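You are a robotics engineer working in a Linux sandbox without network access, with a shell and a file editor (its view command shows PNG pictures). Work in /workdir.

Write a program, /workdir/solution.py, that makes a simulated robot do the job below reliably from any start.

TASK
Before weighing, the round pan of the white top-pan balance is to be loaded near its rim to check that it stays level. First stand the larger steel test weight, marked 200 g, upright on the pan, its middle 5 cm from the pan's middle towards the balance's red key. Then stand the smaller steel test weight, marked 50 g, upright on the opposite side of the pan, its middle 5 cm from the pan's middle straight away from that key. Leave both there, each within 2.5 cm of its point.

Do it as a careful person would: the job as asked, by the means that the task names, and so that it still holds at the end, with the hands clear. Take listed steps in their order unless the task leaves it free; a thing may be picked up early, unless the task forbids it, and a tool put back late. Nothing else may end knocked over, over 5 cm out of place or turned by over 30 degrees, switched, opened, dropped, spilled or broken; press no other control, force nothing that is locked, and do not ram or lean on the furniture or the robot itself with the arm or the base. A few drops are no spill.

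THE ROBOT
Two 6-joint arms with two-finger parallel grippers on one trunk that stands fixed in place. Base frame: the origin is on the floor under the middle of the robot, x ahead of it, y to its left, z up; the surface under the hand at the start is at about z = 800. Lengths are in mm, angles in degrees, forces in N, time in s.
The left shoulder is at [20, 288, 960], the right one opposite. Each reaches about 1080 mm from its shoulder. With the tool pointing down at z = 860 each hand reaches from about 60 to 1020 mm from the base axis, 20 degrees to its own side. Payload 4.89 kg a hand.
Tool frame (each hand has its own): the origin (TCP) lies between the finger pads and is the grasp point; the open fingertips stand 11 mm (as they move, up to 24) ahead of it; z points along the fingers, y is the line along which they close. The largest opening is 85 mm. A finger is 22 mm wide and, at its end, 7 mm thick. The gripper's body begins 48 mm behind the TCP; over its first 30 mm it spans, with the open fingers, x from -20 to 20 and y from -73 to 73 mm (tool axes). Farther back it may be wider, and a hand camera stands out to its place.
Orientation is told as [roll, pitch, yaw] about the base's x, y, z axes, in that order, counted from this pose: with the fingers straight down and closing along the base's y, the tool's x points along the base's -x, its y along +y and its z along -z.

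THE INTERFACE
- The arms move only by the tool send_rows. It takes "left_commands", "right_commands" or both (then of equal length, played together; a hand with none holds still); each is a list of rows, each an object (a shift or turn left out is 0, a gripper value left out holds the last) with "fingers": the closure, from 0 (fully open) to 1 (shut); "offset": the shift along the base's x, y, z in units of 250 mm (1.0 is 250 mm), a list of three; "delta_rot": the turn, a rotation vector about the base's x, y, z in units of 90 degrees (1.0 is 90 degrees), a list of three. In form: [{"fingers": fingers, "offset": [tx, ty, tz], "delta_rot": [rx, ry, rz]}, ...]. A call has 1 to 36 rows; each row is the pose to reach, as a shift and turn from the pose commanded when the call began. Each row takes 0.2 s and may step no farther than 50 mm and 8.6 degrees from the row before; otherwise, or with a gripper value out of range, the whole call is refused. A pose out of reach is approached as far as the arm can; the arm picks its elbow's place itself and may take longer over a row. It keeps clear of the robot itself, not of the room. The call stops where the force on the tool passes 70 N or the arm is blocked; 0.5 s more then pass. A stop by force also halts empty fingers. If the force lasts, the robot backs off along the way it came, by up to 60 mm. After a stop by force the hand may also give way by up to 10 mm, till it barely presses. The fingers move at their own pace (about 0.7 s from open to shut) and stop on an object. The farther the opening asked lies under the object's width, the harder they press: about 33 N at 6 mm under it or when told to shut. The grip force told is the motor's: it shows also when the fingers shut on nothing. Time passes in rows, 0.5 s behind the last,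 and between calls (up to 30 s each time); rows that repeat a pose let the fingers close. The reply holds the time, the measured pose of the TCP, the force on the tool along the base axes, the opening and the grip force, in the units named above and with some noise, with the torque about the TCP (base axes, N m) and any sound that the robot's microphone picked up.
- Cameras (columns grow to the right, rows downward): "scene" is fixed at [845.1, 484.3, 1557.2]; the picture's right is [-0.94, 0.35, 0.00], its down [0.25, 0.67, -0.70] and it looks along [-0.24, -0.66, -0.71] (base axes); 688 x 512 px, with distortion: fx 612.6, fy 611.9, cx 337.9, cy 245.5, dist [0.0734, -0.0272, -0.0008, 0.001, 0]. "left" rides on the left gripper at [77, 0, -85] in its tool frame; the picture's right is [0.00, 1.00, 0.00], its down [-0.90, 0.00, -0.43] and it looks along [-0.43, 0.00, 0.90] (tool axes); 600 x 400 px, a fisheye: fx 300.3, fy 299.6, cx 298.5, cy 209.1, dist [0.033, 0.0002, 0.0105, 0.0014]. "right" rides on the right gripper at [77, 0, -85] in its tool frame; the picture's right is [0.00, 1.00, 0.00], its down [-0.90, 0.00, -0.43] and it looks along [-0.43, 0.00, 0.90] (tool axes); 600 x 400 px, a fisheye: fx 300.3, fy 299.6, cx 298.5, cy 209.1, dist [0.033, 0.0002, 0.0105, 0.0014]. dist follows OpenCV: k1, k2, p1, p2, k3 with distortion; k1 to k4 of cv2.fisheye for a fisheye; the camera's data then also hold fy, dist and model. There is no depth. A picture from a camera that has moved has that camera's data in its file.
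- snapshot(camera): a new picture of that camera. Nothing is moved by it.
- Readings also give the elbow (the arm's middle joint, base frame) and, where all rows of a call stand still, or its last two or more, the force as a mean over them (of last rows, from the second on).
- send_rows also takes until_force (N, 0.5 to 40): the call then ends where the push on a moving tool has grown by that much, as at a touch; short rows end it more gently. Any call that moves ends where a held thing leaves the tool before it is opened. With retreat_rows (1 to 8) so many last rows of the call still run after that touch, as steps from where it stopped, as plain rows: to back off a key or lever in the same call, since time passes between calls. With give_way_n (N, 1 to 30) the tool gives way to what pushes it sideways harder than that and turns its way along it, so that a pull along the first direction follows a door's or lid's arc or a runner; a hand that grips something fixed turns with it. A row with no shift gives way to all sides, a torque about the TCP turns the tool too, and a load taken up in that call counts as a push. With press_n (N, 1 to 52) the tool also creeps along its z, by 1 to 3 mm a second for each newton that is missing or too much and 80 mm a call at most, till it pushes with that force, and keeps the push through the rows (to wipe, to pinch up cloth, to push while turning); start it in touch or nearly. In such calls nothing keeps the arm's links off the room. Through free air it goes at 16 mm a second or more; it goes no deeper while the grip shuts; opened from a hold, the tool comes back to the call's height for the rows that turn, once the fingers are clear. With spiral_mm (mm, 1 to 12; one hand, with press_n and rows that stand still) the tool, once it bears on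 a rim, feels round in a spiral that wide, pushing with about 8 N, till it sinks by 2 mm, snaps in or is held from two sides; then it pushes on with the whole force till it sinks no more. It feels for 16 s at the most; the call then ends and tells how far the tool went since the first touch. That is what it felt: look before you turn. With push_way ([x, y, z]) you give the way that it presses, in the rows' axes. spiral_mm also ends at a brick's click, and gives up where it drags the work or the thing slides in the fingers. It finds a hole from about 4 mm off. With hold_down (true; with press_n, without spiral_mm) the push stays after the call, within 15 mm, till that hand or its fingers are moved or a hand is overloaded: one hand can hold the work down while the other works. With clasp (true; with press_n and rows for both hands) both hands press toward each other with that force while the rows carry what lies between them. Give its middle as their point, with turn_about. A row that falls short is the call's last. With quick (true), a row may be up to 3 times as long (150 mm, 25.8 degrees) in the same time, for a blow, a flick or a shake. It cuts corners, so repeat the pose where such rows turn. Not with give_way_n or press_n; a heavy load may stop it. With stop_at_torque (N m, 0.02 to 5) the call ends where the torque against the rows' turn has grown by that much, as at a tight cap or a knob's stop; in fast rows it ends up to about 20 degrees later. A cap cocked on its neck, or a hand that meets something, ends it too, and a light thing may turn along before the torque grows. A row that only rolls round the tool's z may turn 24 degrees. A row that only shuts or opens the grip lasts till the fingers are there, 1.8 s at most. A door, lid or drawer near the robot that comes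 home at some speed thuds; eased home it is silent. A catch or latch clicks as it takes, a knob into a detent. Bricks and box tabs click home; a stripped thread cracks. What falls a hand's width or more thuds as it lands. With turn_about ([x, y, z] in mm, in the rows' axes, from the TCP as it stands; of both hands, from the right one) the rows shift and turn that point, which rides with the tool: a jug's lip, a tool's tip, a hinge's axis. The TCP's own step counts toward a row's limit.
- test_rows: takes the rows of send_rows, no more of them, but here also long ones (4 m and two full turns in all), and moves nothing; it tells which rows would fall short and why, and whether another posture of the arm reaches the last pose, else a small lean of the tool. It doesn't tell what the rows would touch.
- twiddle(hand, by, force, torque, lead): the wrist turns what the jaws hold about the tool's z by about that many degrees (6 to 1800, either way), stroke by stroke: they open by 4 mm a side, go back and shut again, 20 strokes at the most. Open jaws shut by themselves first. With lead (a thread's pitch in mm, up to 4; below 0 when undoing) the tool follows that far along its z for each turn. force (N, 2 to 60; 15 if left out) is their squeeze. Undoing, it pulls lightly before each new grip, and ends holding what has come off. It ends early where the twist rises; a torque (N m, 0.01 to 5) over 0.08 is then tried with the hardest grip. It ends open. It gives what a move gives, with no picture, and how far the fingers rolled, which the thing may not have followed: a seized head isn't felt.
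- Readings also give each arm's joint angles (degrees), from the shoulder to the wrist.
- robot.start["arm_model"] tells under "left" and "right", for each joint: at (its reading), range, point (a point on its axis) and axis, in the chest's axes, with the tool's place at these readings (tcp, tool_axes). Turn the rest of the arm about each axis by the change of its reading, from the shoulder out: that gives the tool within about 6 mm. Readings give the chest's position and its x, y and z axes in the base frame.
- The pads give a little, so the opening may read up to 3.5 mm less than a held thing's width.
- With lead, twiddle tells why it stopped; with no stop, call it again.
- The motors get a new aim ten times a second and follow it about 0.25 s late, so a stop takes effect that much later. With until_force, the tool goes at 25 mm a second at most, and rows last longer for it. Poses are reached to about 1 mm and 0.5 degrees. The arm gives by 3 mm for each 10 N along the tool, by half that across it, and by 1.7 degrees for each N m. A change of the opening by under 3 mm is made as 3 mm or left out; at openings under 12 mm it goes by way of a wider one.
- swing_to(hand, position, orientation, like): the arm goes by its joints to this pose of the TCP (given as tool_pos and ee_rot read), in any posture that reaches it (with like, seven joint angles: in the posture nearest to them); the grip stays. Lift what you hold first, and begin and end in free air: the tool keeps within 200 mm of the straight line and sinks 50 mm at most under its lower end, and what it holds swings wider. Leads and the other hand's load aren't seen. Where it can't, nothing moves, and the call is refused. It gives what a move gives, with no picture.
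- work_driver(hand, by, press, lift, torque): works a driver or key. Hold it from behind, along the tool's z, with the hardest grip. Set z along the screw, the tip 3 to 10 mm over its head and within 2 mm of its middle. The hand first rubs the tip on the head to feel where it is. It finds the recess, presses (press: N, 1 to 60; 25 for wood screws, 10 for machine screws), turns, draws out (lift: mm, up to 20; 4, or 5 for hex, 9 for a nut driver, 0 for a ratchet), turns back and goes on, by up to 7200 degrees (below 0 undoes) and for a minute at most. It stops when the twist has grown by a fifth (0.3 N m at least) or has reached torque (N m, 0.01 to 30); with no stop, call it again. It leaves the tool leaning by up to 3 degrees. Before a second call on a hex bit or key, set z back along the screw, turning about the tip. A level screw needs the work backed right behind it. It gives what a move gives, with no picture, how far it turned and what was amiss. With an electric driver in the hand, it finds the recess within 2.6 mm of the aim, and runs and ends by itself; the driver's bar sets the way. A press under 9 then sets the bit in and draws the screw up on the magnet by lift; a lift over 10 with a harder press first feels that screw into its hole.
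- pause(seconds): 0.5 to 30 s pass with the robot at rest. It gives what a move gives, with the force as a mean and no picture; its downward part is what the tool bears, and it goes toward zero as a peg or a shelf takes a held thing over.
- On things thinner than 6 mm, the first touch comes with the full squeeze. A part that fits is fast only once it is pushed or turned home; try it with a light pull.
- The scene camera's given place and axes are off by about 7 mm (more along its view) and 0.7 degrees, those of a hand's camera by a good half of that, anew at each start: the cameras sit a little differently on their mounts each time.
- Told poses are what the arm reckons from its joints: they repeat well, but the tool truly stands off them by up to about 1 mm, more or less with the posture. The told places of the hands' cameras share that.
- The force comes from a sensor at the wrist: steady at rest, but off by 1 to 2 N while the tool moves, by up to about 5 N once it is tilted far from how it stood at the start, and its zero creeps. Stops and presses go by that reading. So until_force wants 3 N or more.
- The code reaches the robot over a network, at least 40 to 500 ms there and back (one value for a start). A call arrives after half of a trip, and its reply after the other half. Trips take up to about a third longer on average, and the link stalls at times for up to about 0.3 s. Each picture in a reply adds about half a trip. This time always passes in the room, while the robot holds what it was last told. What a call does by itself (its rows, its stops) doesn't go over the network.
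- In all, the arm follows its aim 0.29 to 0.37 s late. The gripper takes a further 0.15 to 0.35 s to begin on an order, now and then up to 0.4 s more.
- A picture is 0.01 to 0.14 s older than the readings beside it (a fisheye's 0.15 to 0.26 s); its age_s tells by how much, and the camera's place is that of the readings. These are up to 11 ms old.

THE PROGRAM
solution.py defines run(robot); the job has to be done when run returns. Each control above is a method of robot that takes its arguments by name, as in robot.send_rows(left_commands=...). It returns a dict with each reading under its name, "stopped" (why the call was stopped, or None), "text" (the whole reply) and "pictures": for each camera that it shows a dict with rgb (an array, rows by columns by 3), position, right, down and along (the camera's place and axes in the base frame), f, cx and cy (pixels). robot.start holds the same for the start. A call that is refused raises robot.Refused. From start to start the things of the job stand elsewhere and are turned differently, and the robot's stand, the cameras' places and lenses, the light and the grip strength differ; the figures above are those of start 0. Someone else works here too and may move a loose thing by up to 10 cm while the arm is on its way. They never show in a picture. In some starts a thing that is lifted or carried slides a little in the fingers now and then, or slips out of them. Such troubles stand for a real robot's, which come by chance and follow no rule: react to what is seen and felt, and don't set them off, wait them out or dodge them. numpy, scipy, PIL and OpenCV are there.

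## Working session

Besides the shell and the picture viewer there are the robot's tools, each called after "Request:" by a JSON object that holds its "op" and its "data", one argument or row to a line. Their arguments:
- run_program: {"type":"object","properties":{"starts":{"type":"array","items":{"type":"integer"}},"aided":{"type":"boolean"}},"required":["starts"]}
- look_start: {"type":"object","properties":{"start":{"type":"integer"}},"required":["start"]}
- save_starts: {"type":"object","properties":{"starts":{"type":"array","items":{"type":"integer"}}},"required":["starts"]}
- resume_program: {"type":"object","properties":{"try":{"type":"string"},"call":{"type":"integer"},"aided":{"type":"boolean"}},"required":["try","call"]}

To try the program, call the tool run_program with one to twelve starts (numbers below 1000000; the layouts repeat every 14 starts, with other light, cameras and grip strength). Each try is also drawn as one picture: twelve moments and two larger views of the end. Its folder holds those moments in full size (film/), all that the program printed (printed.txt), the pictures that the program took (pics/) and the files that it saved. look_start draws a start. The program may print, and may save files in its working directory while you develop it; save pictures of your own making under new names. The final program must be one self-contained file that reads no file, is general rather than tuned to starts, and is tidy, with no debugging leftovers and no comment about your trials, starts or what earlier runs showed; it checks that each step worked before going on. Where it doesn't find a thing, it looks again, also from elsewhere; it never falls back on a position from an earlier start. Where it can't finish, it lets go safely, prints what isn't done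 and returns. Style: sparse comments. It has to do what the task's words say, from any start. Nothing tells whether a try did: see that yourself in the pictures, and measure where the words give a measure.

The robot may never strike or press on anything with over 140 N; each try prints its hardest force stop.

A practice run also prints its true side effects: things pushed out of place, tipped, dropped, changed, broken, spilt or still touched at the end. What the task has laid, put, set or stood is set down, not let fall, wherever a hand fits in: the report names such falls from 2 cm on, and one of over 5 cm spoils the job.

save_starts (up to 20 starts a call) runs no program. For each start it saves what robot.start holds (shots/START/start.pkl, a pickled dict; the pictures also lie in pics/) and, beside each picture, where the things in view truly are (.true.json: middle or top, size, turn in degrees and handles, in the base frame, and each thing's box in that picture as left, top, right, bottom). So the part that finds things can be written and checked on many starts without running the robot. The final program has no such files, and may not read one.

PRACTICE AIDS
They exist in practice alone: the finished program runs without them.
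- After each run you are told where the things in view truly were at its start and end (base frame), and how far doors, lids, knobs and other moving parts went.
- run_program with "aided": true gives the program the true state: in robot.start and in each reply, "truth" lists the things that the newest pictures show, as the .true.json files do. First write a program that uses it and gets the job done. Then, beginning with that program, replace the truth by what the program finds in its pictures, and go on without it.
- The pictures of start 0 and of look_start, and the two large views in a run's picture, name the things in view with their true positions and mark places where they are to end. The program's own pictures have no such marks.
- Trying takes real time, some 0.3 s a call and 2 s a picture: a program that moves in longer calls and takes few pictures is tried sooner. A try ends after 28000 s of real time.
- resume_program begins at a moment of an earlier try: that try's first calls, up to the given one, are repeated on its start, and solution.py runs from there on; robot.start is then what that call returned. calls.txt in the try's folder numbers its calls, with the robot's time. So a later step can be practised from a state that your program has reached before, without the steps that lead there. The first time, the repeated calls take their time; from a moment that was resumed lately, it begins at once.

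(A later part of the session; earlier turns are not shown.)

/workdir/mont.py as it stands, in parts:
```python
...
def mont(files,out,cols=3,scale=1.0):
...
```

View /workdir/pics/m.png

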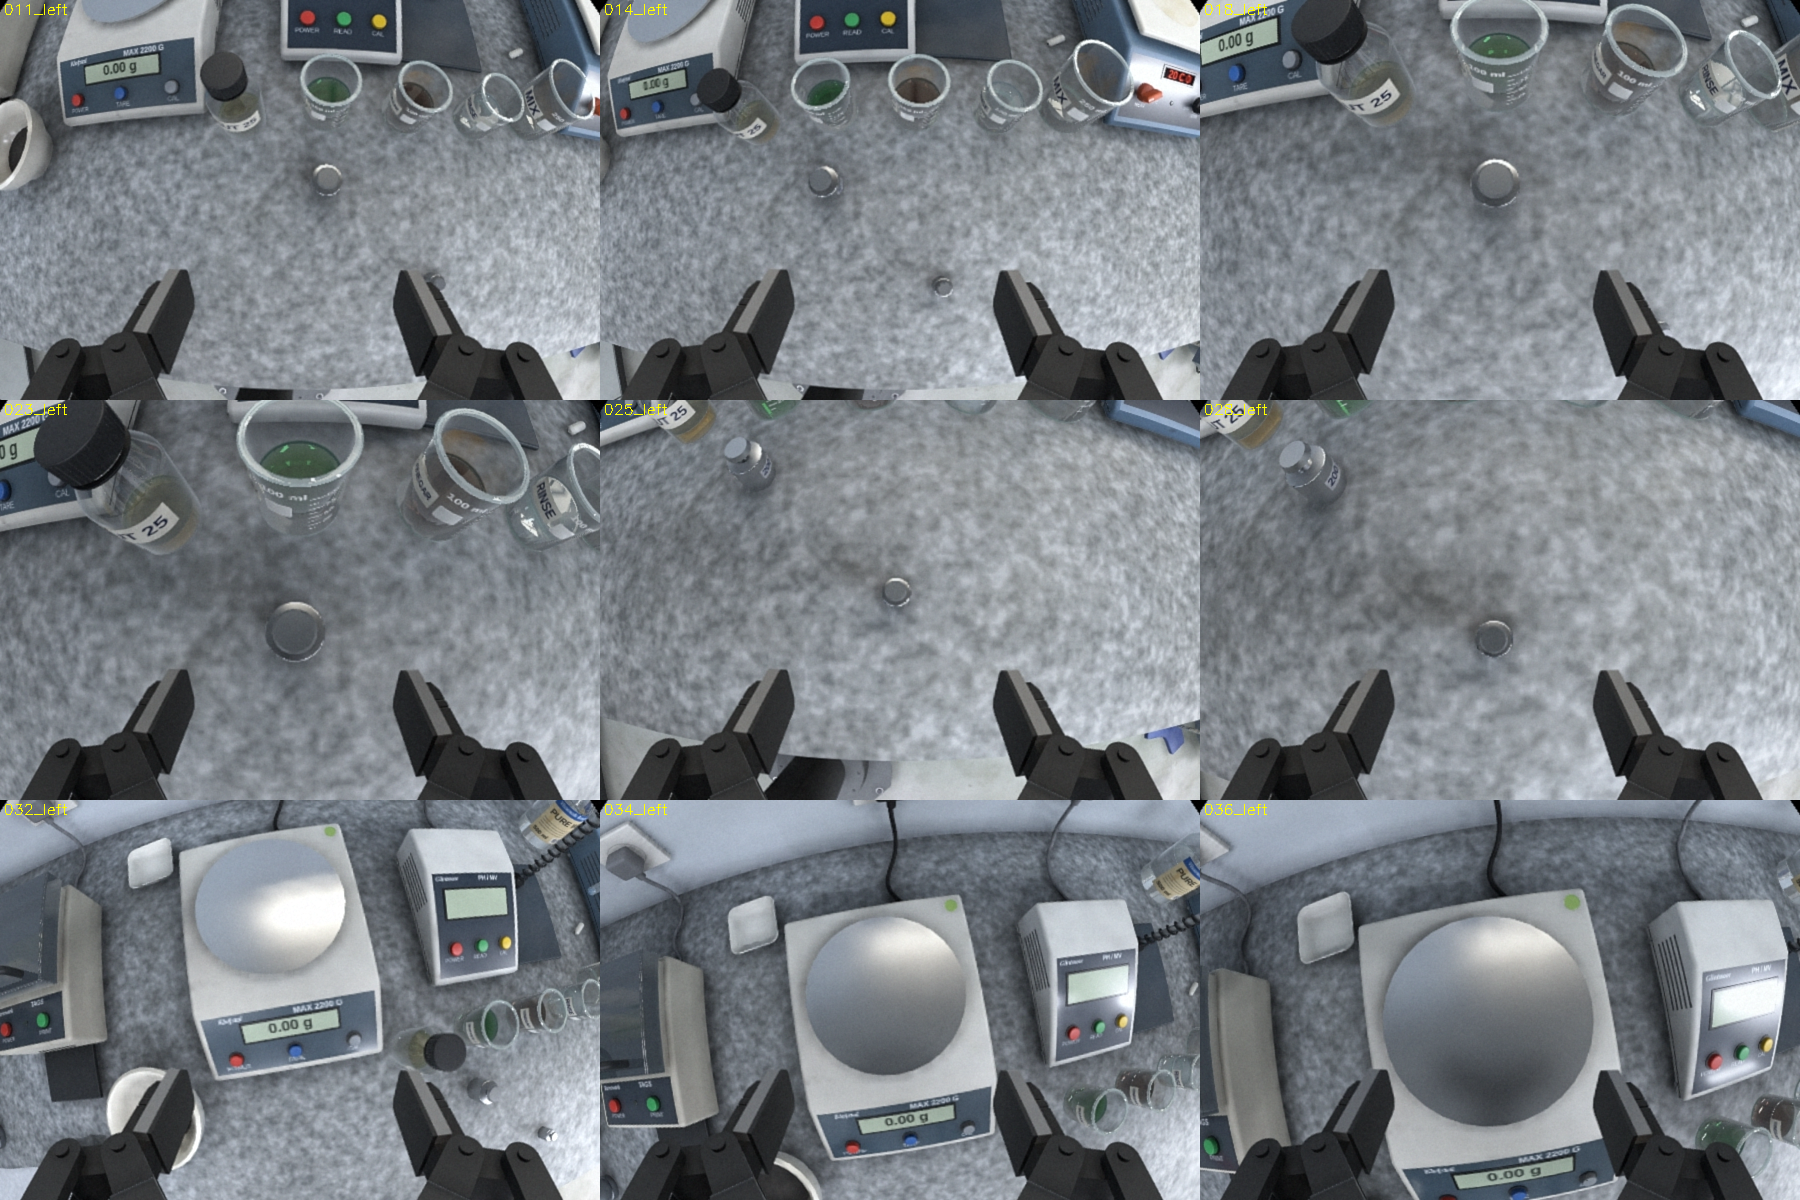

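```bash
cd /workdir; cat > solution.py <<'E'
import numpy as np, json
from scipy.spatial.transform import Rotation as Rot
BENCH=800.
def att(az,tilt):
    return Rot.from_euler('yz',[-tilt,az],degrees=True).as_matrix()@np.diag([1.,-1,-1])
def unit(az): return np.array([np.cos(np.radians(az)),np.sin(np.radians(az)),0.])
class Hand:
    def __init__(s,robot,name):
        s.r=robot; s.n=name; s.last=robot.start; s.az=180. if name=='left' else -180.; s.tilt=0.
    @property
    def pos(s): return np.array(s.last[s.n+'_tool_pos'])
    @property
    def R(s): return Rot.from_euler('xyz',s.last[s.n+'_ee_rot'],degrees=True).as_matrix()@np.diag([-1.,1,-1])
    def go(s,p,az=None,tilt=None,f=None,step=35,hold=2,**k):
        az=s.az if az is None else az; tilt=s.tilt if tilt is None else tilt
        a=np.r_[s.pos,s.az,s.tilt]; b=np.r_[p,az,tilt]; d=b-a
        n=int(max(1,np.ceil(np.linalg.norm(d[:3])/step),np.ceil(np.hypot(*d[3:])/7.5)))
        way=[a+d*(i+1)/n for i in range(n)]
        while way:
            part,way=way[:20],way[20:]
            rows=[dict(offset=list((w[:3]-s.pos)/250),delta_rot=list(Rot.from_matrix(att(*w[3:])@s.R.T).as_rotvec(degrees=True)/90)) for w in part]
            if f is not None:
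                for r in rows: r['fingers']=f
            if not way: rows+=rows[-1:]*hold
            s.last=s.r.send_rows(**{s.n+'_commands':rows},**k)
            if s.last['stopped']: break
        s.az,s.tilt=az,tilt
        l=s.last;h=s.n
        W=[(t['centre'],t['tilt']) for t in l.get('truth',[]) if t['name']=='test weight']
        print(h[0],np.round(p),l['time_s'],l['stopped'],l[h+'_tool_pos'],l[h+'_ee_rot'],l[h+'_joint angles'][-1],'w',l[h+'_gripper_width'],l[h+'_finger_force'],l.get(h+'_mean force'),l[h+'_torque'],W)
    def snap(s,tag):
        r=s.r.snapshot(camera=s.n); p=r['pictures'][s.n]
        s.truth=r.get('truth')
        LOG.append(dict(tag=tag,pos=list(s.pos),R=s.R.tolist(),cam=list(p['position']),truth=s.truth))
        json.dump(LOG,open('log.json','w'))
LOG=[]
def run(robot):
    L,Rh=Hand(robot,'left'),Hand(robot,'right')
    T=robot.start['truth']
    pan=np.array([t['top'] for t in T if t['name']=='top pan balance pan'][0]); key=pan+[-159,65,-33]
    W={t['size'][0]:np.array(t['centre']) for t in T if t['name']=='test weight'}
    Rh.go([420,-700,1250])
    L.go([500,200,1100],25,30)
    for x,y,az in [(580,190,15),(580,60,5),(580,-70,-5),(580,-200,-15),(560,-330,-30),(430,-330,-30),(440,-200,-15),(440,-70,0),(440,60,15),(440,190,25)]:
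        L.go([x,y,990],az,30); L.snap('survey')
    for d in [(-150,0,180),(-90,45,150),(-90,-45,150)]:
        L.go(pan+d,5,30); L.snap('pan')
    u=(key-pan)*[1,1,0]; u/=np.linalg.norm(u)
    for dia,goal in ((31,pan+50*u),(19,pan-50*u)):
        def where():
            c=[t for t in L.truth if t['name']=='test weight' and abs(min(t['size'])-dia)<4]
            if c: W[dia]=np.array(c[0]['centre'])
            return W[dia]*[1,1,0]+[0,0,BENCH]
        w=where()
        L.go(L.pos*[1,1,0]+[0,0,1000])
        L.go(w+[-40,0,170],0,30); L.snap('near'); w=where()
        for d in [(-50,55,120),(-50,-55,120),(-30,0,90)]:
            L.go(w+d); L.snap('near'); w=where()
        g=w+[-20,0,28]
        L.go(g+[-15,0,35],f=1-(dia+26)/85); L.snap('pre')
        L.go(g,step=10); L.snap('at')
        L.go(g,f=1,hold=4); L.snap('grip')
        L.go(g+[0,0,20],step=10,hold=3)
        front=pan*[1,1,0]+[-270,32,g[2]+20]
        L.go([min(front[0],g[0]),front[1],front[2]],step=25) if g[0]<front[0] else L.go([front[0],g[1],front[2]],step=25)
        L.go(front,step=25)
        L.go(front+[30,0,75],step=25); L.snap('carry')
        pl=goal+[-20,0,28]
        if dia==19:
            L.go(pan+[-110,-25,28+22],step=25); L.go(pan+[-40,-35,28+22],step=25)
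        L.go(pl+[0,0,20],step=25);L.snap('over')
        L.go(pl+[0,0,6],step=10)
        L.go(pl+[0,0,-5],step=1.5,hold=0,until_force=4)
        print(L.last['text'][:330])
        L.go(L.pos,f=1-(dia+26)/85,hold=4); L.snap('open')
        L.go(L.pos+[-25,0,70],step=15); L.snap('check')
        for d in [(-70,50,130),(-70,-50,130)]:
            L.go(pan+d,f=0); L.snap('check')
    L.go(pan+[-250,50,200])
E
```

```text
(no output)
```

Request:
{"op": "run_program", "data": {
  "starts": [0,6],
  "aided": true
}}

```text
start 0: the program ran to its end; ended at 127 s after 96 calls; force stops 0; side effects: none; picture: runs/003_start0/film.png
truly, at the start (base frame, mm): test weight middle [560.0, -128.0, 822.0], turned 4.0 degrees; top pan balance pan top [820.0, 100.0, 872.0], turned -90.0 degrees; test weight middle [456.0, -245.0, 814.0], turned -8.0 degrees; sample bottle cap middle [635.0, -40.0, 897.0], turned -90.0 degrees; top pan balance tare key middle [661.0, 100.0, 839.0], slid to -0.0 (shut 0.0, open 3.0); top pan balance power key middle [661.0, 165.0, 839.0], slid to -0.0 (shut 0.0, open 3.0); top pan balance cal key middle [661.0, 35.0, 839.0], slid to -0.0 (shut 0.0, open 3.0); mortar middle [610.0, 270.0, 832.0], turned -90.0 degrees; sample bottle middle [635.0, -40.0, 851.0], turned -90.0 degrees; acidity meter electrode holder middle [804.0, -283.0, 1052.0], slid to 0.1 (shut 0.0, open 110.0); glass beaker middle [645.0, -310.0, 836.0], turned -90.0 degrees; glass beaker middle [645.0, -220.0, 836.0], turned -90.0 degrees; top pan balance middle [780.0, 100.0, 836.0], turned -90.0 degrees; glass beaker middle [660.0, -400.0, 847.0], turned -90.0 degrees; glass beaker middle [645.0, -130.0, 836.0], turned -90.0 degrees; tag printer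 print key middle [740.0, 385.0, 890.0], slid to -0.0 (shut 0.0, open 3.0)
truly, at the end (base frame, mm): test weight middle [774.0, 120.0, 894.0], turned 4.0 degrees; top pan balance pan top [820.0, 100.0, 872.0], turned -90.0 degrees; test weight middle [867.0, 82.0, 886.0], turned -7.0 degrees; top pan balance power key middle [661.0, 165.0, 839.0], slid to -0.0 (shut 0.0, open 3.0); top pan balance tare key middle [661.0, 100.0, 839.0], slid to -0.0 (shut 0.0, open 3.0); sample bottle cap middle [635.0, -40.0, 897.0], turned -90.0 degrees; mortar middle [610.0, 270.0, 832.0], turned -90.0 degrees; top pan balance cal key middle [661.0, 35.0, 839.0], slid to -0.0 (shut 0.0, open 3.0); sample bottle middle [635.0, -40.0, 851.0], turned -90.0 degrees; top pan balance middle [780.0, 100.0, 836.0], turned -90.0 degrees; tag printer print key middle [740.0, 385.0, 890.0], slid to -0.0 (shut 0.0, open 3.0); glass beaker middle [645.0, -130.0, 836.0], turned -90.0 degrees; pestle middle [553.0, 430.0, 817.0], turned -82.0 degrees; acidity meter power key middle [742.0, -110.0, 842.0], slid to -0.0 (shut 0.0, open 3.0); tag printer power key middle [740.0, 460.0, 890.0], slid to -0.0 (shut 0.0, open 3.0); tag printer lid middle [834.0, 420.0, 921.0], turned to -0.0 degrees (shut 0.0, open 100.0)
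truly, parts that move: top pan balance tare key slides from 0 (shut) to 3 (open) mm: -0 at the start, -0 to -0 on the way, -0 at the end; top pan balance power key slides from 0 (shut) to 3 (open) mm: -0 at the start, -0 to -0 on the way, -0 at the end; top pan balance cal key slides from 0 (shut) to 3 (open) mm: -0 at the start, -0 to -0 on the way, -0 at the end; acidity meter electrode holder slides from 0 (shut) to 110 (open) mm: 0.1 at the start, 0.1 to 0.1 on the way, 0.1 at the end; tag printer print key slides from 0 (shut) to 3 (open) mm: -0 at the start, -0 to -0 on the way, -0 at the end; acidity meter power key slides from 0 (shut) to 3 (open) mm: -0 at the start, -0 to -0 on the way, -0 at the end; burette stopcock turns from 0 (shut) to 90 (open) degrees: 0 at the start, 0 to 0 on the way, 0 at the end; acidity meter read key slides from 0 (shut) to 3 (open) mm: -0 at the start, -0 to -0 on the way, -0 at the end
8 None [580.4, 132.1, 923.7] [0.4, 29.9, -179.8] -162.4 w 19.1 32.8 [0.73, -1.19, -1.62] [0.13, 0.02, 0.1] [([774.0, 120.0, 894.0], 0), ([601.0, 133.0, 909.0], 0)]
l [710.  75. 922.] 108.3 None [710.2, 75.4, 921.5] [-0.2, 30.0, 180.0] -161.8 w 19.1 32.8 [1.43, -1.5, -1.82] [0.15, 0.04, 0.12] [([774.0, 120.0, 894.0], 0), ([731.0, 76.0, 907.0], 0)]
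l [780.  65. 922.] 110.1 None [779.6, 65.0, 922.3] [-0.1, 30.2, 179.6] -163.3 w 19.1 33.0 [1.44, -1.49, -1.7] [0.09, 0.05, 0.08] [([774.0, 120.0, 894.0], 0), ([800.0, 66.0, 908.0], 0)]
l [846.  81. 920.] 111.8 None [846.4, 81.0, 920.2] [0.2, 29.8, -179.8] -165.3 w 19.1 33.0 [0.99, -1.63, -2.04] [0.18, -0.05, 0.14] [([774.0, 120.0, 894.0], 0), ([867.0, 82.0, 905.0], 0)]
l [846.  81. 906.] 113.6 None [846.3, 80.8, 905.8] [-0.3, 29.9, 179.9] -165.4 w 19.1 32.4 [0.9, -1.36, -1.53] [0.11, 0.04, 0.11] [([774.0, 120.0, 894.0], 0), ([867.0, 82.0, 891.0], 1)]
l [846.  81. 895.] 115.8 stopped in row 8 (left hand): the force on the tool changed by as much as was asked; the commanded pose now lies on the row's line, as far along as the tool got [846.6, 81.0, 900.6] [0.4, 30.2, -179.7] -165.3 w 19.1 32.9 None [0.13, -0.01, 0.11] [([774.0, 120.0, 894.0], 0), ([867.0, 82.0, 886.0], 0)]
time_s: 115.8
left_tool_pos: [846.6, 81.0, 900.6]
left_ee_rot: [0.4, 30.2, -179.7]
left_contact_force: [0.7, -1.4, -0.5]
left_torque: [0.13, -0.01, 0.11]
left_gripper_width: 19.1
left_finger_force: 32.9
left_joint angles: [16.6, 46.0, 0.0, 73.7, 149.0, 98.0, -165.3]
left_elbow: [350.8, 326.1, 1255.1]
right_tool_pos: [419.9, -700
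l [847.  81. 901.] 117.6 None [846.5, 80.8, 900.5] [-0.3, 29.9, 179.9] -165.4 w 44.9 0.1 [1.08, -0.86, -1.48] [0.1, 0.04, 0.12] [([774.0, 120.0, 894.0], 0), ([867.0, 82.0, 886.0], 0)]
l [822.  81. 970.] 120.0 None [821.5, 80.9, 970.5] [0.1, 30.1, 179.7] -165.3 w 45.2 0.1 [0.95, -1.02, -1.7] [0.11, 0.03, 0.09] [([774.0, 120.0, 894.0], 0), ([867.0, 82.0, 886.0], 0)]
l [ 750.  150. 1002.] 122.0 None [749.7, 150.1, 1002.0] [0.2, 30.1, -179.8] -168.4 w 85.1 0.0 [0.17, -0.84, -1.31] [0.1, -0.05, 0.07] [([774.0, 120.0, 894.0], 0), ([867.0, 82.0, 886.0], 0)]
l [ 750.   50. 1002.] 123.9 None [750.2, 49.6, 1001.9] [0.0, 29.9, -179.8] -160.8 w 85.1 0.1 [1.01, -1.34, -1.5] [0.07, -0.05, 0.08] [([774.0, 120.0, 894.0], 0), ([867.0, 82.0, 886.0], 0)]
l [ 570.  150. 1072.] 126.7 None [569.8, 150.6, 1072.2] [0.0, 29.9, 179.7] -164.3 w 85.1 0.1 [0.51, -0.75, -1.58] [0.11, -0.02, 0.08] [([774.0, 120.0, 894.0], 0), ([867.0, 82.0, 886.0], 0)]

start 6: the program ran to its end; ended at 148 s after 96 calls; force stops 0; side effects: none; picture: runs/003_start6/film.png
truly, at the start (base frame, mm): test weight middle [514.0, -54.0, 822.0], turned -130.0 degrees; top pan balance pan top [870.0, 0.0, 872.0], turned -90.0 degrees; test weight middle [644.0, -239.0, 814.0], turned 91.0 degrees; mortar middle [660.0, 170.0, 832.0], turned -90.0 degrees; top pan balance power key middle [711.0, 65.0, 839.0], slid to -0.0 (shut 0.0, open 3.0); sample bottle cap middle [685.0, -140.0, 897.0], turned -90.0 degrees; top pan balance tare key middle [711.0, 0.0, 839.0], slid to -0.0 (shut 0.0, open 3.0); glass beaker middle [695.0, -320.0, 836.0], turned -90.0 degrees; glass beaker middle [695.0, -230.0, 836.0], turned -90.0 degrees; pestle middle [603.0, 330.0, 817.0], turned -82.0 degrees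; tag printer print key middle [790.0, 285.0, 890.0], slid to -0.0 (shut 0.0, open 3.0); acidity meter electrode holder middle [854.0, -383.0, 1052.0], slid to 0.1 (shut 0.0, open 110.0); sample bottle middle [685.0, -140.0, 851.0], turned -90.0 degrees; glass beaker middle [695.0, -410.0, 836.0], turned -90.0 degrees; top pan balance cal key middle [711.0, -65.0, 839.0], slid to -0.0 (shut 0.0, open 3.0); acidity meter cal key middle [792.0, -290.0, 842.0], slid to -0.0 (shut 0.0, open 3.0)
truly, at the end (base frame, mm): test weight middle [824.0, 19.0, 894.0], turned -130.0 degrees; top pan balance pan top [870.0, 0.0, 872.0], turned -90.0 degrees; test weight middle [916.0, -19.0, 886.0], turned 92.0 degrees; top pan balance power key middle [711.0, 65.0, 839.0], slid to -0.0 (shut 0.0, open 3.0); top pan balance tare key middle [711.0, 0.0, 839.0], slid to -0.0 (shut 0.0, open 3.0); sample bottle cap middle [685.0, -140.0, 897.0], turned -90.0 degrees; mortar middle [660.0, 170.0, 832.0], turned -90.0 degrees; top pan balance cal key middle [711.0, -65.0, 839.0], slid to -0.0 (shut 0.0, open 3.0); sample bottle middle [685.0, -140.0, 851.0], turned -90.0 degrees; top pan balance middle [830.0, 0.0, 836.0], turned -90.0 degrees; tag printer print key middle [790.0, 285.0, 890.0], slid to -0.0 (shut 0.0, open 3.0); glass beaker middle [695.0, -230.0, 836.0], turned -90.0 degrees; pestle middle [603.0, 330.0, 817.0], turned -82.0 degrees; acidity meter power key middle [792.0, -210.0, 842.0], slid to -0.0 (shut 0.0, open 3.0); tag printer power key middle [790.0, 360.0, 890.0], slid to -0.0 (shut 0.0, open 3.0); tag printer lid middle [884.0, 320.0, 921.0], turned to -0.0 degrees (shut 0.0, open 100.0)
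truly, parts that move: top pan balance power key slides from 0 (shut) to 3 (open) mm: -0 at the start, -0 to -0 on the way, -0 at the end; top pan balance tare key slides from 0 (shut) to 3 (open) mm: -0 at the start, -0 to -0 on the way, -0 at the end; tag printer print key slides from 0 (shut) to 3 (open) mm: -0 at the start, -0 to -0 on the way, -0 at the end; acidity meter electrode holder slides from 0 (shut) to 110 (open) mm: 0.1 at the start, 0.1 to 0.1 on the way, 0.1 at the end; top pan balance cal key slides from 0 (shut) to 3 (open) mm: -0 at the start, -0 to -0 on the way, -0 at the end; acidity meter cal key slides from 0 (shut) to 3 (open) mm: -0 at the start, -0 to -0 on the way, -0 at the end; tag printer power key slides from 0 (shut) to 3 (open) mm: -0 at the start, -0 to -0 on the way, -0 at the end; tag printer lid turns from 0 (shut) to 100 (open) degrees: -0 at the start, -0 to -0 on the way, -0 at the end
5, 32.4, 922.6] [0.0, 29.7, -180.0] -155.5 w 19.2 27.9 [-1.33, -0.47, 0.68] [0.01, -0.11, 0.0] [([824.0, 19.0, 894.0], 0), ([650.0, 32.0, 908.0], 0)]
l [760. -25. 922.] 126.2 None [759.7, -25.4, 922.1] [0.3, 30.4, -179.9] -156.2 w 19.2 28.0 [-0.83, -0.9, 0.56] [0.07, -0.11, 0.05] [([824.0, 19.0, 894.0], 0), ([780.0, -25.0, 908.0], 1)]
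l [830. -35. 922.] 128.2 None [830.3, -34.5, 921.8] [0.0, 29.7, 180.0] -157.8 w 19.2 28.0 [-0.81, -0.58, 0.58] [0.02, -0.06, 0.04] [([824.0, 19.0, 894.0], 0), ([850.0, -35.0, 908.0], 0)]
l [896. -19. 920.] 130.1 None [895.9, -19.1, 920.6] [-0.2, 30.1, 179.9] -160.5 w 19.2 28.2 [-0.87, -0.88, 0.64] [0.08, -0.08, 0.07] [([824.0, 19.0, 894.0], 0), ([916.0, -19.0, 906.0], 0)]
l [896. -19. 906.] 132.4 None [896.8, -18.7, 905.8] [-0.2, 30.1, 179.9] -160.5 w 19.2 27.7 [-1.05, -0.52, 0.83] [0.05, -0.01, 0.07] [([824.0, 19.0, 894.0], 0), ([917.0, -19.0, 891.0], 0)]
l [896. -19. 895.] 134.9 stopped in row 8 (left hand): the force on the tool changed by as much as was asked; the commanded pose now lies on the row's line, as far along as the tool got [896.3, -19.2, 900.6] [0.5, 29.9, -179.8] -160.3 w 19.2 27.5 None [0.08, -0.07, 0.05] [([824.0, 19.0, 894.0], 0), ([916.0, -19.0, 886.0], 0)]
time_s: 134.9
left_tool_pos: [896.3, -19.2, 900.6]
left_ee_rot: [0.5, 29.9, -179.8]
left_contact_force: [-1.5, -0.8, 2.5]
left_torque: [0.08, -0.07, 0.05]
left_gripper_width: 19.2
left_finger_force: 27.5
left_joint angles: [22.2, 59.2, 0.0, 47.9, 135.2, 100.5, -160.3]
left_elbow: [395.1, 274.8, 1178.1]
right_tool_pos: [419.8, -7
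l [896. -19. 901.] 136.9 None [896.3, -19.3, 900.5] [-0.2, 30.1, -179.6] -160.0 w 44.8 0.0 [-1.45, -0.68, 1.3] [0.07, -0.06, 0.06] [([824.0, 19.0, 894.0], 0), ([916.0, -19.0, 886.0], 0)]
l [871. -19. 970.] 139.8 None [871.1, -19.5, 970.4] [0.1, 29.8, 180.0] -159.8 w 44.8 0.0 [-1.18, -0.69, 1.15] [0.07, -0.06, 0.07] [([824.0, 19.0, 894.0], 0), ([916.0, -19.0, 886.0], 0)]
l [ 800.   50. 1002.] 142.3 None [799.9, 50.1, 1001.7] [-0.2, 30.3, 179.8] -162.5 w 84.8 0.0 [-1.87, -0.13, 1.09] [0.07, -0.07, 0.05] [([824.0, 19.0, 894.0], 0), ([916.0, -19.0, 886.0], 0)]
l [ 800.  -50. 1002.] 144.8 None [799.6, -50.1, 1002.5] [0.1, 29.8, 180.0] -156.0 w 84.8 0.1 [-1.01, -0.64, 1.02] [0.03, -0.06, 0.01] [([824.0, 19.0, 894.0], 0), ([916.0, -19.0, 886.0], 0)]
l [ 620.   50. 1072.] 148.1 None [620.4, 50.3, 1071.5] [0.1, 29.8, 180.0] -156.6 w 84.8 0.0 [-1.66, -0.4, 1.07] [0.08, -0.07, 0.06] [([824.0, 19.0, 894.0], 0), ([916.0, -19.0, 886.0], 0)]
```

```bash
cd /workdir; ls runs/003_start6; cat > data.py <<'E'
import json,glob,cv2,numpy as np,os
def loadpic(f):
    d=json.load(open(f[:-4]+'.json'))
    for k in ('position','right','down','along','dist'): d[k]=np.array(d[k])
    d['rgb']=cv2.imread(f)[:,:,::-1].copy(); d['file']=f
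    return d
def load(run,hand='left'):
    log=json.load(open(run+'/log.json'))
    fs=sorted(glob.glob(run+f'/pics/*_{hand}.png'))
    out=[]
    p=loadpic(fs[0]); p['tag']='start'; p['truth']=[]; out.append(p)
    for f,l in zip(fs[1:],log):
        p=loadpic(f); assert np.allclose(p['position'],l['cam'],atol=.2)
        p.update(tag=l['tag'],truth=l['truth'],tcp=np.array(l['pos']),R=np.array(l['R'])); out.append(p)
    return out
E
python3 -c "
from data import *; from mont import mont
P=load('runs/003_start6')
print([(i,p['tag']) for i,p in enumerate(P)])
mont([P[i]['file'] for i in (4,18,20,22,24,27,28,30,31,33,36,39)],'pics/m.png',3,1)
"
```

```text
calls.txt
film
film.png
log.json
pics
printed.txt
solution.py
[(0, 'start'), (1, 'survey'), (2, 'survey'), (3, 'survey'), (4, 'survey'), (5, 'survey'), (6, 'survey'), (7, 'survey'), (8, 'survey'), (9, 'survey'), (10, 'survey'), (11, 'pan'), (12, 'pan'), (13, 'pan'), (14, 'near'), (15, 'near'), (16, 'near'), (17, 'near'), (18, 'pre'), (19, 'at'), (20, 'grip'), (21, 'carry'), (22, 'over'), (23, 'open'), (24, 'check'), (25, 'check'), (26, 'check'), (27, 'near'), (28, 'near'), (29, 'near'), (30, 'near'), (31, 'pre'), (32, 'at'), (33, 'grip'), (34, 'carry'), (35, 'over'), (36, 'open'), (37, 'check'), (38, 'check'), (39, 'check')]
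```

View /workdir/pics/m.png

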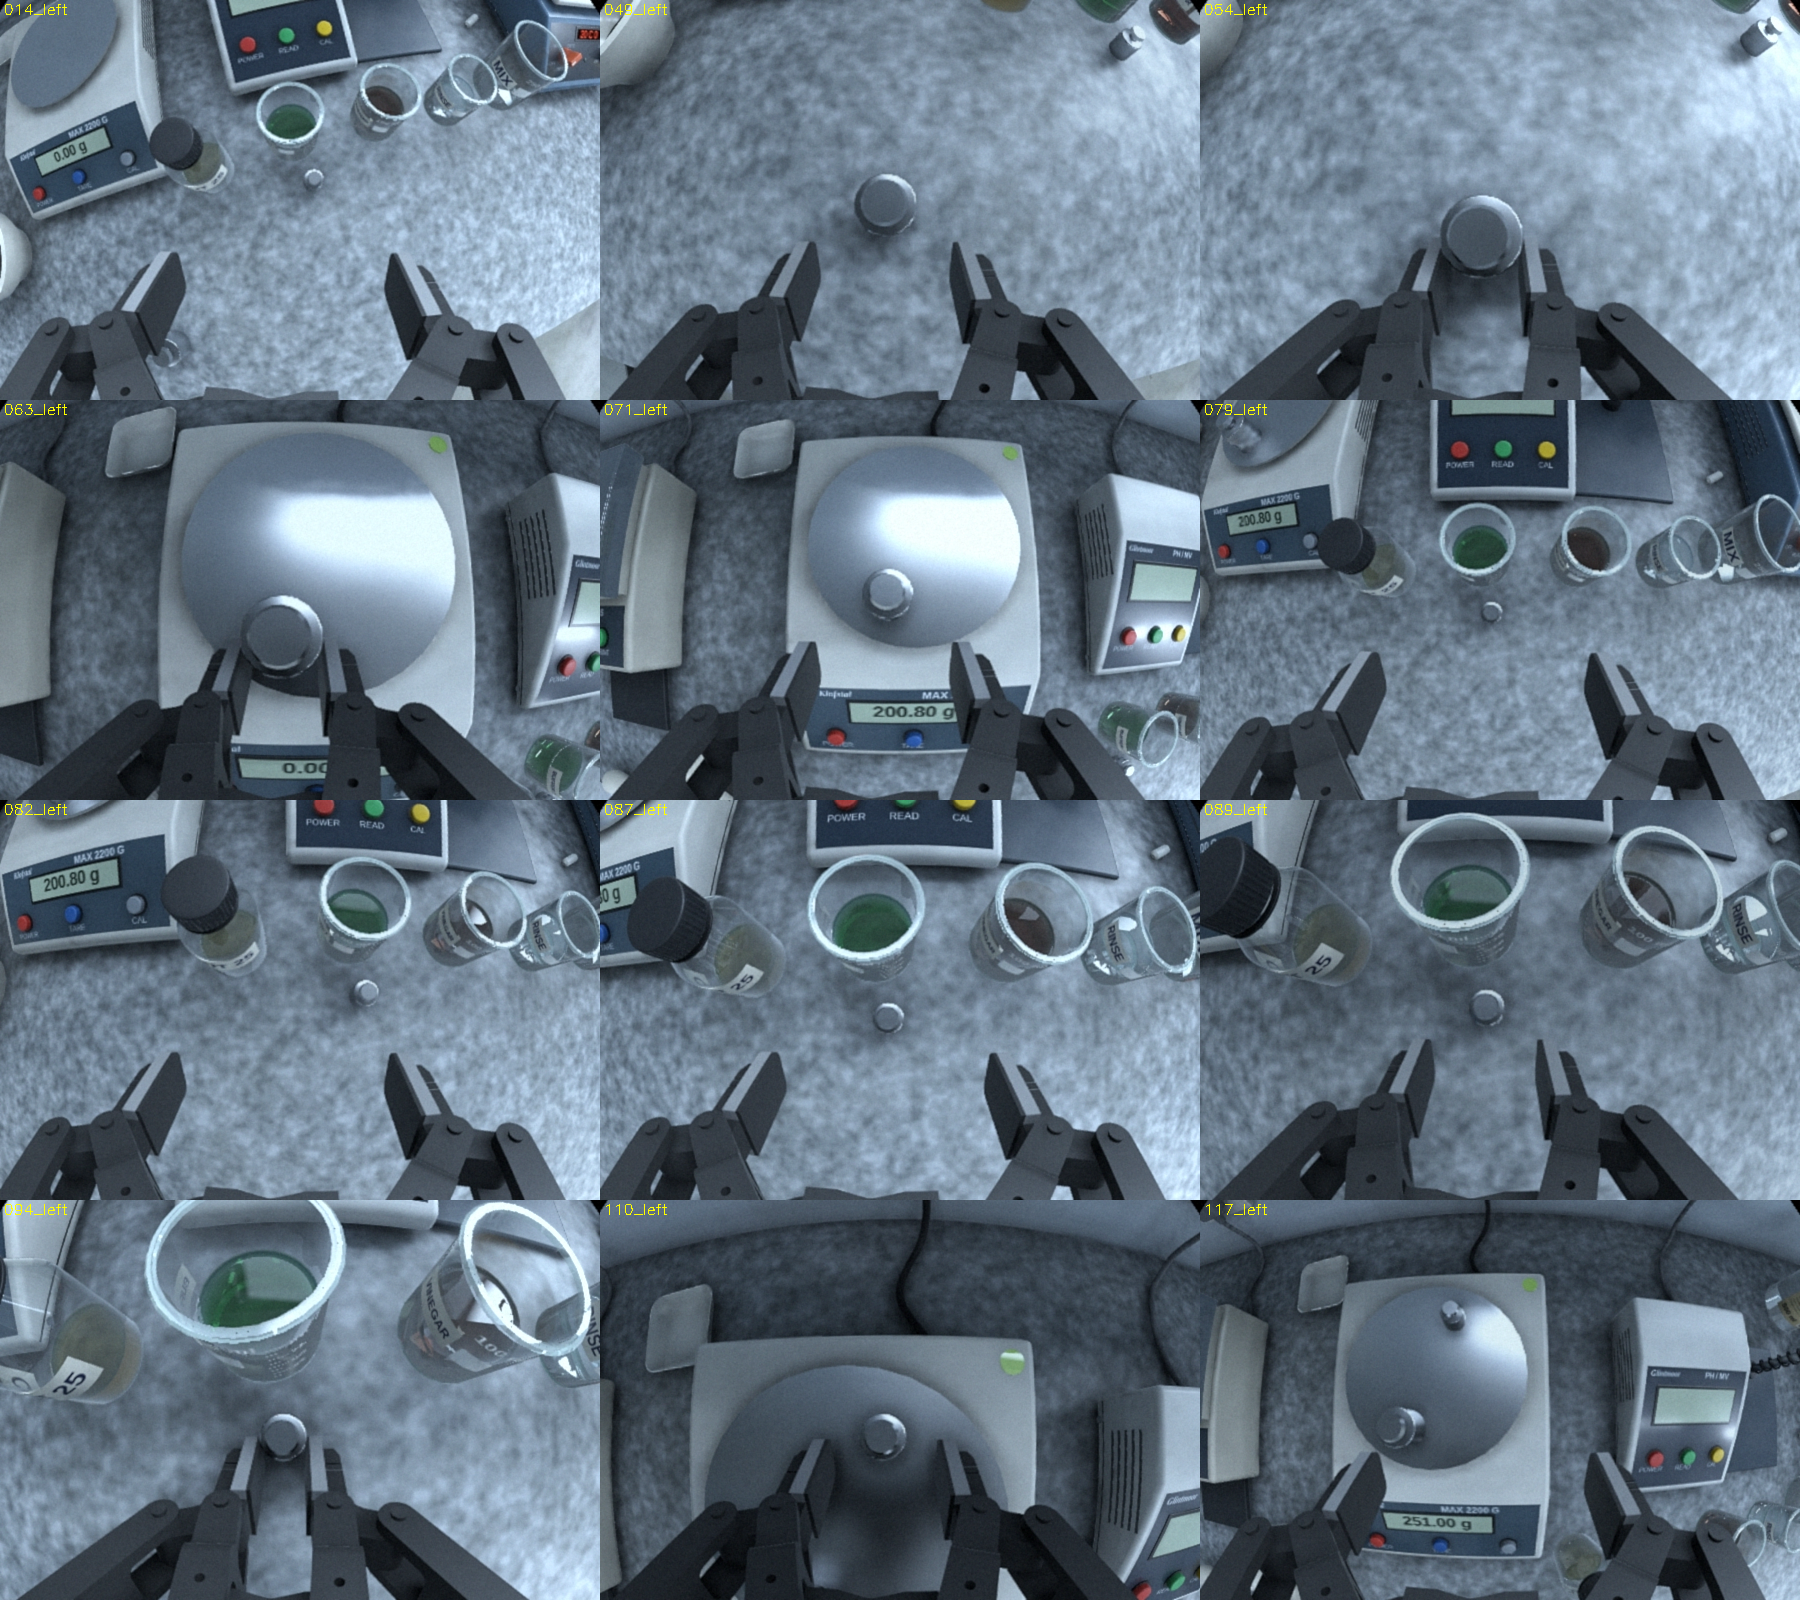

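```bash
cd /workdir; python3 - <<'E'
s=open('solution.py').read()
s=s.replace("[-20,0,28]","[-7,0,29]")
s=s.replace("print(h[0],","P(h[0],").replace("        print(L.last['text'][:330])\n","")
s=s.replace("LOG=[]\n","LOG=[]\ndef P(*a):\n    with open('out.txt','a') as f: print(*a,file=f)\n")
s=s.replace("l[h+'_torque'],W)","l[h+'_torque'],W,[x for x in l['text'].split('\\n') if 'sound' in x or 'heard' in x])")
s=s.replace("L.go(w+[-40,0,170],0,30)","L.go(w+[-40,0,135],0 if w[1]<50 else 10,30)")
s=s.replace("[(-50,55,120),(-50,-55,120),(-30,0,90)]","[(-50,65,135),(-50,-65,135),(-100,0,135),(-30,0,90)]")
s=s.replace("L.snap('pre')\n","L.snap('pre')\n        if np.linalg.norm(where()+[-7,0,29]-g)>2:\n            P('MOVED'); g=where()+[-7,0,29]; L.go(L.pos+[0,0,60]); L.go(g+[-15,0,95]); L.go(g+[-15,0,35]); L.snap('pre')\n")
s=s.replace("L.go(g,step=10); L.snap('at')","L.go(g,step=10)").replace("; L.snap('open')","")
s=s.replace("L.go(front,step=25)","L.go(front,5,step=25)")
open('solution.py','w').write(s)
E
```

```text
(no output)
```

Request:
{"op": "run_program", "data": {
  "starts": [1,2,3,4,5,7,8,9,10,11,12,13],
  "aided": true
}}

```text
start 1: the program ran to its end; ended at 139 s after 96 calls; force stops 0; side effects: none; picture: runs/004_start1/film.png
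truly, at the start (base frame, mm): test weight middle [419.0, -99.0, 822.0], turned 172.0 degrees; top pan balance pan top [820.0, 50.0, 872.0], turned -90.0 degrees; test weight middle [372.0, 41.0, 814.0], turned -37.0 degrees; sample bottle cap middle [635.0, -90.0, 897.0], turned -90.0 degrees; glass beaker middle [645.0, -180.0, 836.0], turned -90.0 degrees; acidity meter electrode holder middle [804.0, -333.0, 1052.0], slid to 0.1 (shut 0.0, open 110.0); sample bottle middle [635.0, -90.0, 851.0], turned -90.0 degrees; glass beaker middle [645.0, -270.0, 836.0], turned -90.0 degrees; acidity meter read key middle [742.0, -200.0, 842.0], slid to -0.0 (shut 0.0, open 3.0); acidity meter power key middle [742.0, -160.0, 842.0], slid to -0.0 (shut 0.0, open 3.0); acidity meter cal key middle [742.0, -240.0, 842.0], slid to -0.0 (shut 0.0, open 3.0); top pan balance cal key middle [661.0, -15.0, 839.0], slid to -0.0 (shut 0.0, open 3.0); glass beaker middle [645.0, -360.0, 836.0], turned -90.0 degrees; mortar middle [610.0, 220.0, 832.0], turned -90.0 degrees; pestle middle [553.0, 380.0, 817.0], turned -82.0 degrees; tag printer print key middle [740.0, 335.0, 890.0], slid to -0.0 (shut 0.0, open 3.0)
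truly, at the end (base frame, mm): test weight middle [774.0, 69.0, 894.0], turned 176.0 degrees; top pan balance pan top [820.0, 50.0, 872.0], turned -90.0 degrees; test weight middle [465.0, 80.0, 814.0], turned -52.0 degrees; top pan balance power key middle [661.0, 115.0, 839.0], slid to -0.0 (shut 0.0, open 3.0); top pan balance tare key middle [661.0, 50.0, 839.0], slid to -0.0 (shut 0.0, open 3.0); sample bottle cap middle [635.0, -90.0, 897.0], turned -90.0 degrees; mortar middle [610.0, 220.0, 832.0], turned -90.0 degrees; top pan balance cal key middle [661.0, -15.0, 839.0], slid to -0.0 (shut 0.0, open 3.0); sample bottle middle [635.0, -90.0, 851.0], turned -90.0 degrees; top pan balance middle [780.0, 50.0, 836.0], turned -90.0 degrees; tag printer print key middle [740.0, 335.0, 890.0], slid to -0.0 (shut 0.0, open 3.0); glass beaker middle [645.0, -180.0, 836.0], turned -90.0 degrees; pestle middle [553.0, 380.0, 817.0], turned -82.0 degrees; acidity meter power key middle [742.0, -160.0, 842.0], slid to -0.0 (shut 0.0, open 3.0); tag printer power key middle [740.0, 410.0, 890.0], slid to -0.0 (shut 0.0, open 3.0); tag printer lid middle [835.0, 370.0, 921.0], turned to -0.0 degrees (shut 0.0, open 100.0)
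truly, parts that move: acidity meter electrode holder slides from 0 (shut) to 110 (open) mm: 0.1 at the start, 0.1 to 0.1 on the way, 0.1 at the end; acidity meter read key slides from 0 (shut) to 3 (open) mm: -0 at the start, -0 to -0 on the way, -0 at the end; acidity meter power key slides from 0 (shut) to 3 (open) mm: -0 at the start, -0 to -0 on the way, -0 at the end; acidity meter cal key slides from 0 (shut) to 3 (open) mm: -0 at the start, -0 to -0 on the way, -0 at the end; top pan balance cal key slides from 0 (shut) to 3 (open) mm: -0 at the start, -0 to -0 on the way, -0 at the end; tag printer print key slides from 0 (shut) to 3 (open) mm: -0 at the start, -0 to -0 on the way, -0 at the end; top pan balance power key slides from 0 (shut) to 3 (open) mm: -0 at the start, -0 to -0 on the way, -0 at the end; tag printer power key slides from 0 (shut) to 3 (open) mm: -0 at the start, -0 to -0 on the way, -0 at the end

start 2: the program ran to its end; ended at 115 s after 96 calls; force stops 0; side effects: none; picture: runs/004_start2/film.png
truly, at the start (base frame, mm): test weight middle [487.0, -138.0, 822.0], turned -110.0 degrees; top pan balance pan top [820.0, 50.0, 872.0], turned -90.0 degrees; test weight middle [581.0, 29.0, 814.0], turned 160.0 degrees; sample bottle cap middle [635.0, -90.0, 897.0], turned -90.0 degrees; glass beaker middle [645.0, -180.0, 836.0], turned -90.0 degrees; glass beaker middle [645.0, -270.0, 836.0], turned -90.0 degrees; sample bottle middle [635.0, -90.0, 851.0], turned -90.0 degrees; glass beaker middle [645.0, -360.0, 836.0], turned -90.0 degrees; acidity meter electrode holder middle [804.0, -333.0, 1052.0], slid to 0.1 (shut 0.0, open 110.0); acidity meter read key middle [742.0, -200.0, 842.0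], slid to -0.0 (shut 0.0, open 3.0); acidity meter cal key middle [742.0, -240.0, 842.0], slid to -0.0 (shut 0.0, open 3.0); acidity meter power key middle [742.0, -160.0, 842.0], slid to -0.0 (shut 0.0, open 3.0); mortar middle [610.0, 220.0, 832.0], turned -90.0 degrees; top pan balance power key middle [661.0, 115.0, 839.0], slid to -0.0 (shut 0.0, open 3.0); top pan balance cal key middle [661.0, -15.0, 839.0], slid to -0.0 (shut 0.0, open 3.0); top pan balance tare key middle [661.0, 50.0, 839.0], slid to -0.0 (shut 0.0, open 3.0)
truly, at the end (base frame, mm): test weight middle [774.0, 70.0, 894.0], turned -105.0 degrees; top pan balance pan top [820.0, 50.0, 872.0], turned -90.0 degrees; test weight middle [866.0, 32.0, 886.0], turned 165.0 degrees; top pan balance power key middle [661.0, 115.0, 839.0], slid to -0.0 (shut 0.0, open 3.0); top pan balance tare key middle [661.0, 50.0, 839.0], slid to -0.0 (shut 0.0, open 3.0); sample bottle cap middle [635.0, -90.0, 897.0], turned -90.0 degrees; mortar middle [610.0, 220.0, 832.0], turned -90.0 degrees; top pan balance cal key middle [661.0, -15.0, 839.0], slid to -0.0 (shut 0.0, open 3.0); sample bottle middle [635.0, -90.0, 851.0], turned -90.0 degrees; top pan balance middle [780.0, 50.0, 836.0], turned -90.0 degrees; tag printer print key middle [740.0, 335.0, 890.0], slid to -0.0 (shut 0.0, open 3.0); glass beaker middle [645.0, -180.0, 836.0], turned -90.0 degrees; pestle middle [553.0, 380.0, 817.0], turned -82.0 degrees; acidity meter power key middle [742.0, -160.0, 842.0], slid to -0.0 (shut 0.0, open 3.0); tag printer power key middle [740.0, 410.0, 890.0], slid to -0.0 (shut 0.0, open 3.0); tag printer lid middle [835.0, 370.0, 921.0], turned to -0.0 degrees (shut 0.0, open 100.0)
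truly, parts that move: acidity meter electrode holder slides from 0 (shut) to 110 (open) mm: 0.1 at the start, 0.1 to 0.1 on the way, 0.1 at the end; acidity meter read key slides from 0 (shut) to 3 (open) mm: -0 at the start, -0 to -0 on the way, -0 at the end; acidity meter cal key slides from 0 (shut) to 3 (open) mm: -0 at the start, -0 to -0 on the way, -0 at the end; acidity meter power key slides from 0 (shut) to 3 (open) mm: -0 at the start, -0 to -0 on the way, -0 at the end; top pan balance power key slides from 0 (shut) to 3 (open) mm: -0 at the start, -0 to -0 on the way, -0 at the end; top pan balance cal key slides from 0 (shut) to 3 (open) mm: -0 at the start, -0 to -0 on the way, -0 at the end; top pan balance tare key slides from 0 (shut) to 3 (open) mm: -0 at the start, -0 to -0 on the way, -0 at the end; tag printer print key slides from 0 (shut) to 3 (open) mm: -0 at the start, -0 to -0 on the way, -0 at the end

start 3: the program ran to its end; ended at 132 s after 96 calls; force stops 0; side effects: none; picture: runs/004_start3/film.png
truly, at the start (base frame, mm): test weight middle [478.0, -162.0, 822.0], turned 13.0 degrees; top pan balance pan top [870.0, 0.0, 872.0], turned -90.0 degrees; test weight middle [490.0, -104.0, 814.0], turned -93.0 degrees; sample bottle cap middle [685.0, -140.0, 897.0], turned -90.0 degrees; tag printer print key middle [790.0, 285.0, 890.0], slid to -0.0 (shut 0.0, open 3.0); glass beaker middle [695.0, -230.0, 836.0], turned -90.0 degrees; glass beaker middle [695.0, -320.0, 836.0], turned -90.0 degrees; tag printer power key middle [790.0, 360.0, 890.0], slid to -0.0 (shut 0.0, open 3.0); sample bottle middle [685.0, -140.0, 851.0], turned -90.0 degrees; mortar middle [660.0, 170.0, 832.0], turned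 -90.0 degrees; pestle middle [603.0, 330.0, 817.0], turned -82.0 degrees; pellet press pump lever middle [771.0, 515.0, 1009.0], turned to -0.0 degrees (shut 0.0, open 28.0); glass beaker middle [695.0, -410.0, 836.0], turned -90.0 degrees; acidity meter electrode holder middle [854.0, -383.0, 1052.0], slid to 0.1 (shut 0.0, open 110.0); tag printer lid middle [885.0, 320.0, 921.0], turned to -0.0 degrees (shut 0.0, open 100.0); acidity meter read key middle [792.0, -250.0, 842.0], slid to -0.0 (shut 0.0, open 3.0)
truly, at the end (base frame, mm): test weight middle [824.0, 19.0, 894.0], turned 18.0 degrees; top pan balance pan top [870.0, 0.0, 872.0], turned -90.0 degrees; test weight middle [917.0, -18.0, 886.0], turned -100.0 degrees; top pan balance power key middle [711.0, 65.0, 839.0], slid to -0.0 (shut 0.0, open 3.0); top pan balance tare key middle [711.0, 0.0, 839.0], slid to -0.0 (shut 0.0, open 3.0); sample bottle cap middle [685.0, -140.0, 897.0], turned -90.0 degrees; mortar middle [660.0, 170.0, 832.0], turned -90.0 degrees; top pan balance cal key middle [711.0, -65.0, 839.0], slid to -0.0 (shut 0.0, open 3.0); sample bottle middle [685.0, -140.0, 851.0], turned -90.0 degrees; top pan balance middle [830.0, 0.0, 836.0], turned -90.0 degrees; tag printer print key middle [790.0, 285.0, 890.0], slid to -0.0 (shut 0.0, open 3.0); glass beaker middle [695.0, -230.0, 836.0], turned -90.0 degrees; pestle middle [603.0, 330.0, 817.0], turned -82.0 degrees; acidity meter power key middle [792.0, -210.0, 842.0], slid to -0.0 (shut 0.0, open 3.0); tag printer power key middle [790.0, 360.0, 890.0], slid to -0.0 (shut 0.0, open 3.0); tag printer lid middle [885.0, 320.0, 921.0], turned to -0.0 degrees (shut 0.0, open 100.0)
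truly, parts that move: tag printer print key slides from 0 (shut) to 3 (open) mm: -0 at the start, -0 to -0 on the way, -0 at the end; tag printer power key slides from 0 (shut) to 3 (open) mm: -0 at the start, -0 to -0 on the way, -0 at the end; pellet press pump lever turns from 0 (shut) to 28 (open) degrees: -0 at the start, -0 to -0 on the way, -0 at the end; acidity meter electrode holder slides from 0 (shut) to 110 (open) mm: 0.1 at the start, 0.1 to 0.1 on the way, 0.1 at the end; tag printer lid turns from 0 (shut) to 100 (open) degrees: -0 at the start, -0 to -0 on the way, -0 at the end; acidity meter read key slides from 0 (shut) to 3 (open) mm: -0 at the start, -0 to -0 on the way, -0 at the end; top pan balance power key slides from 0 (shut) to 3 (open) mm: -0 at the start, -0 to -0 on the way, -0 at the end; top pan balance tare key slides from 0 (shut) to 3 (open) mm: -0 at the start, -0 to -0 on the way, -0 at the end

start 4: the program ran to its end; ended at 157 s after 96 calls; force stops 0; side effects: weight tipped; picture: runs/004_start4/film.png
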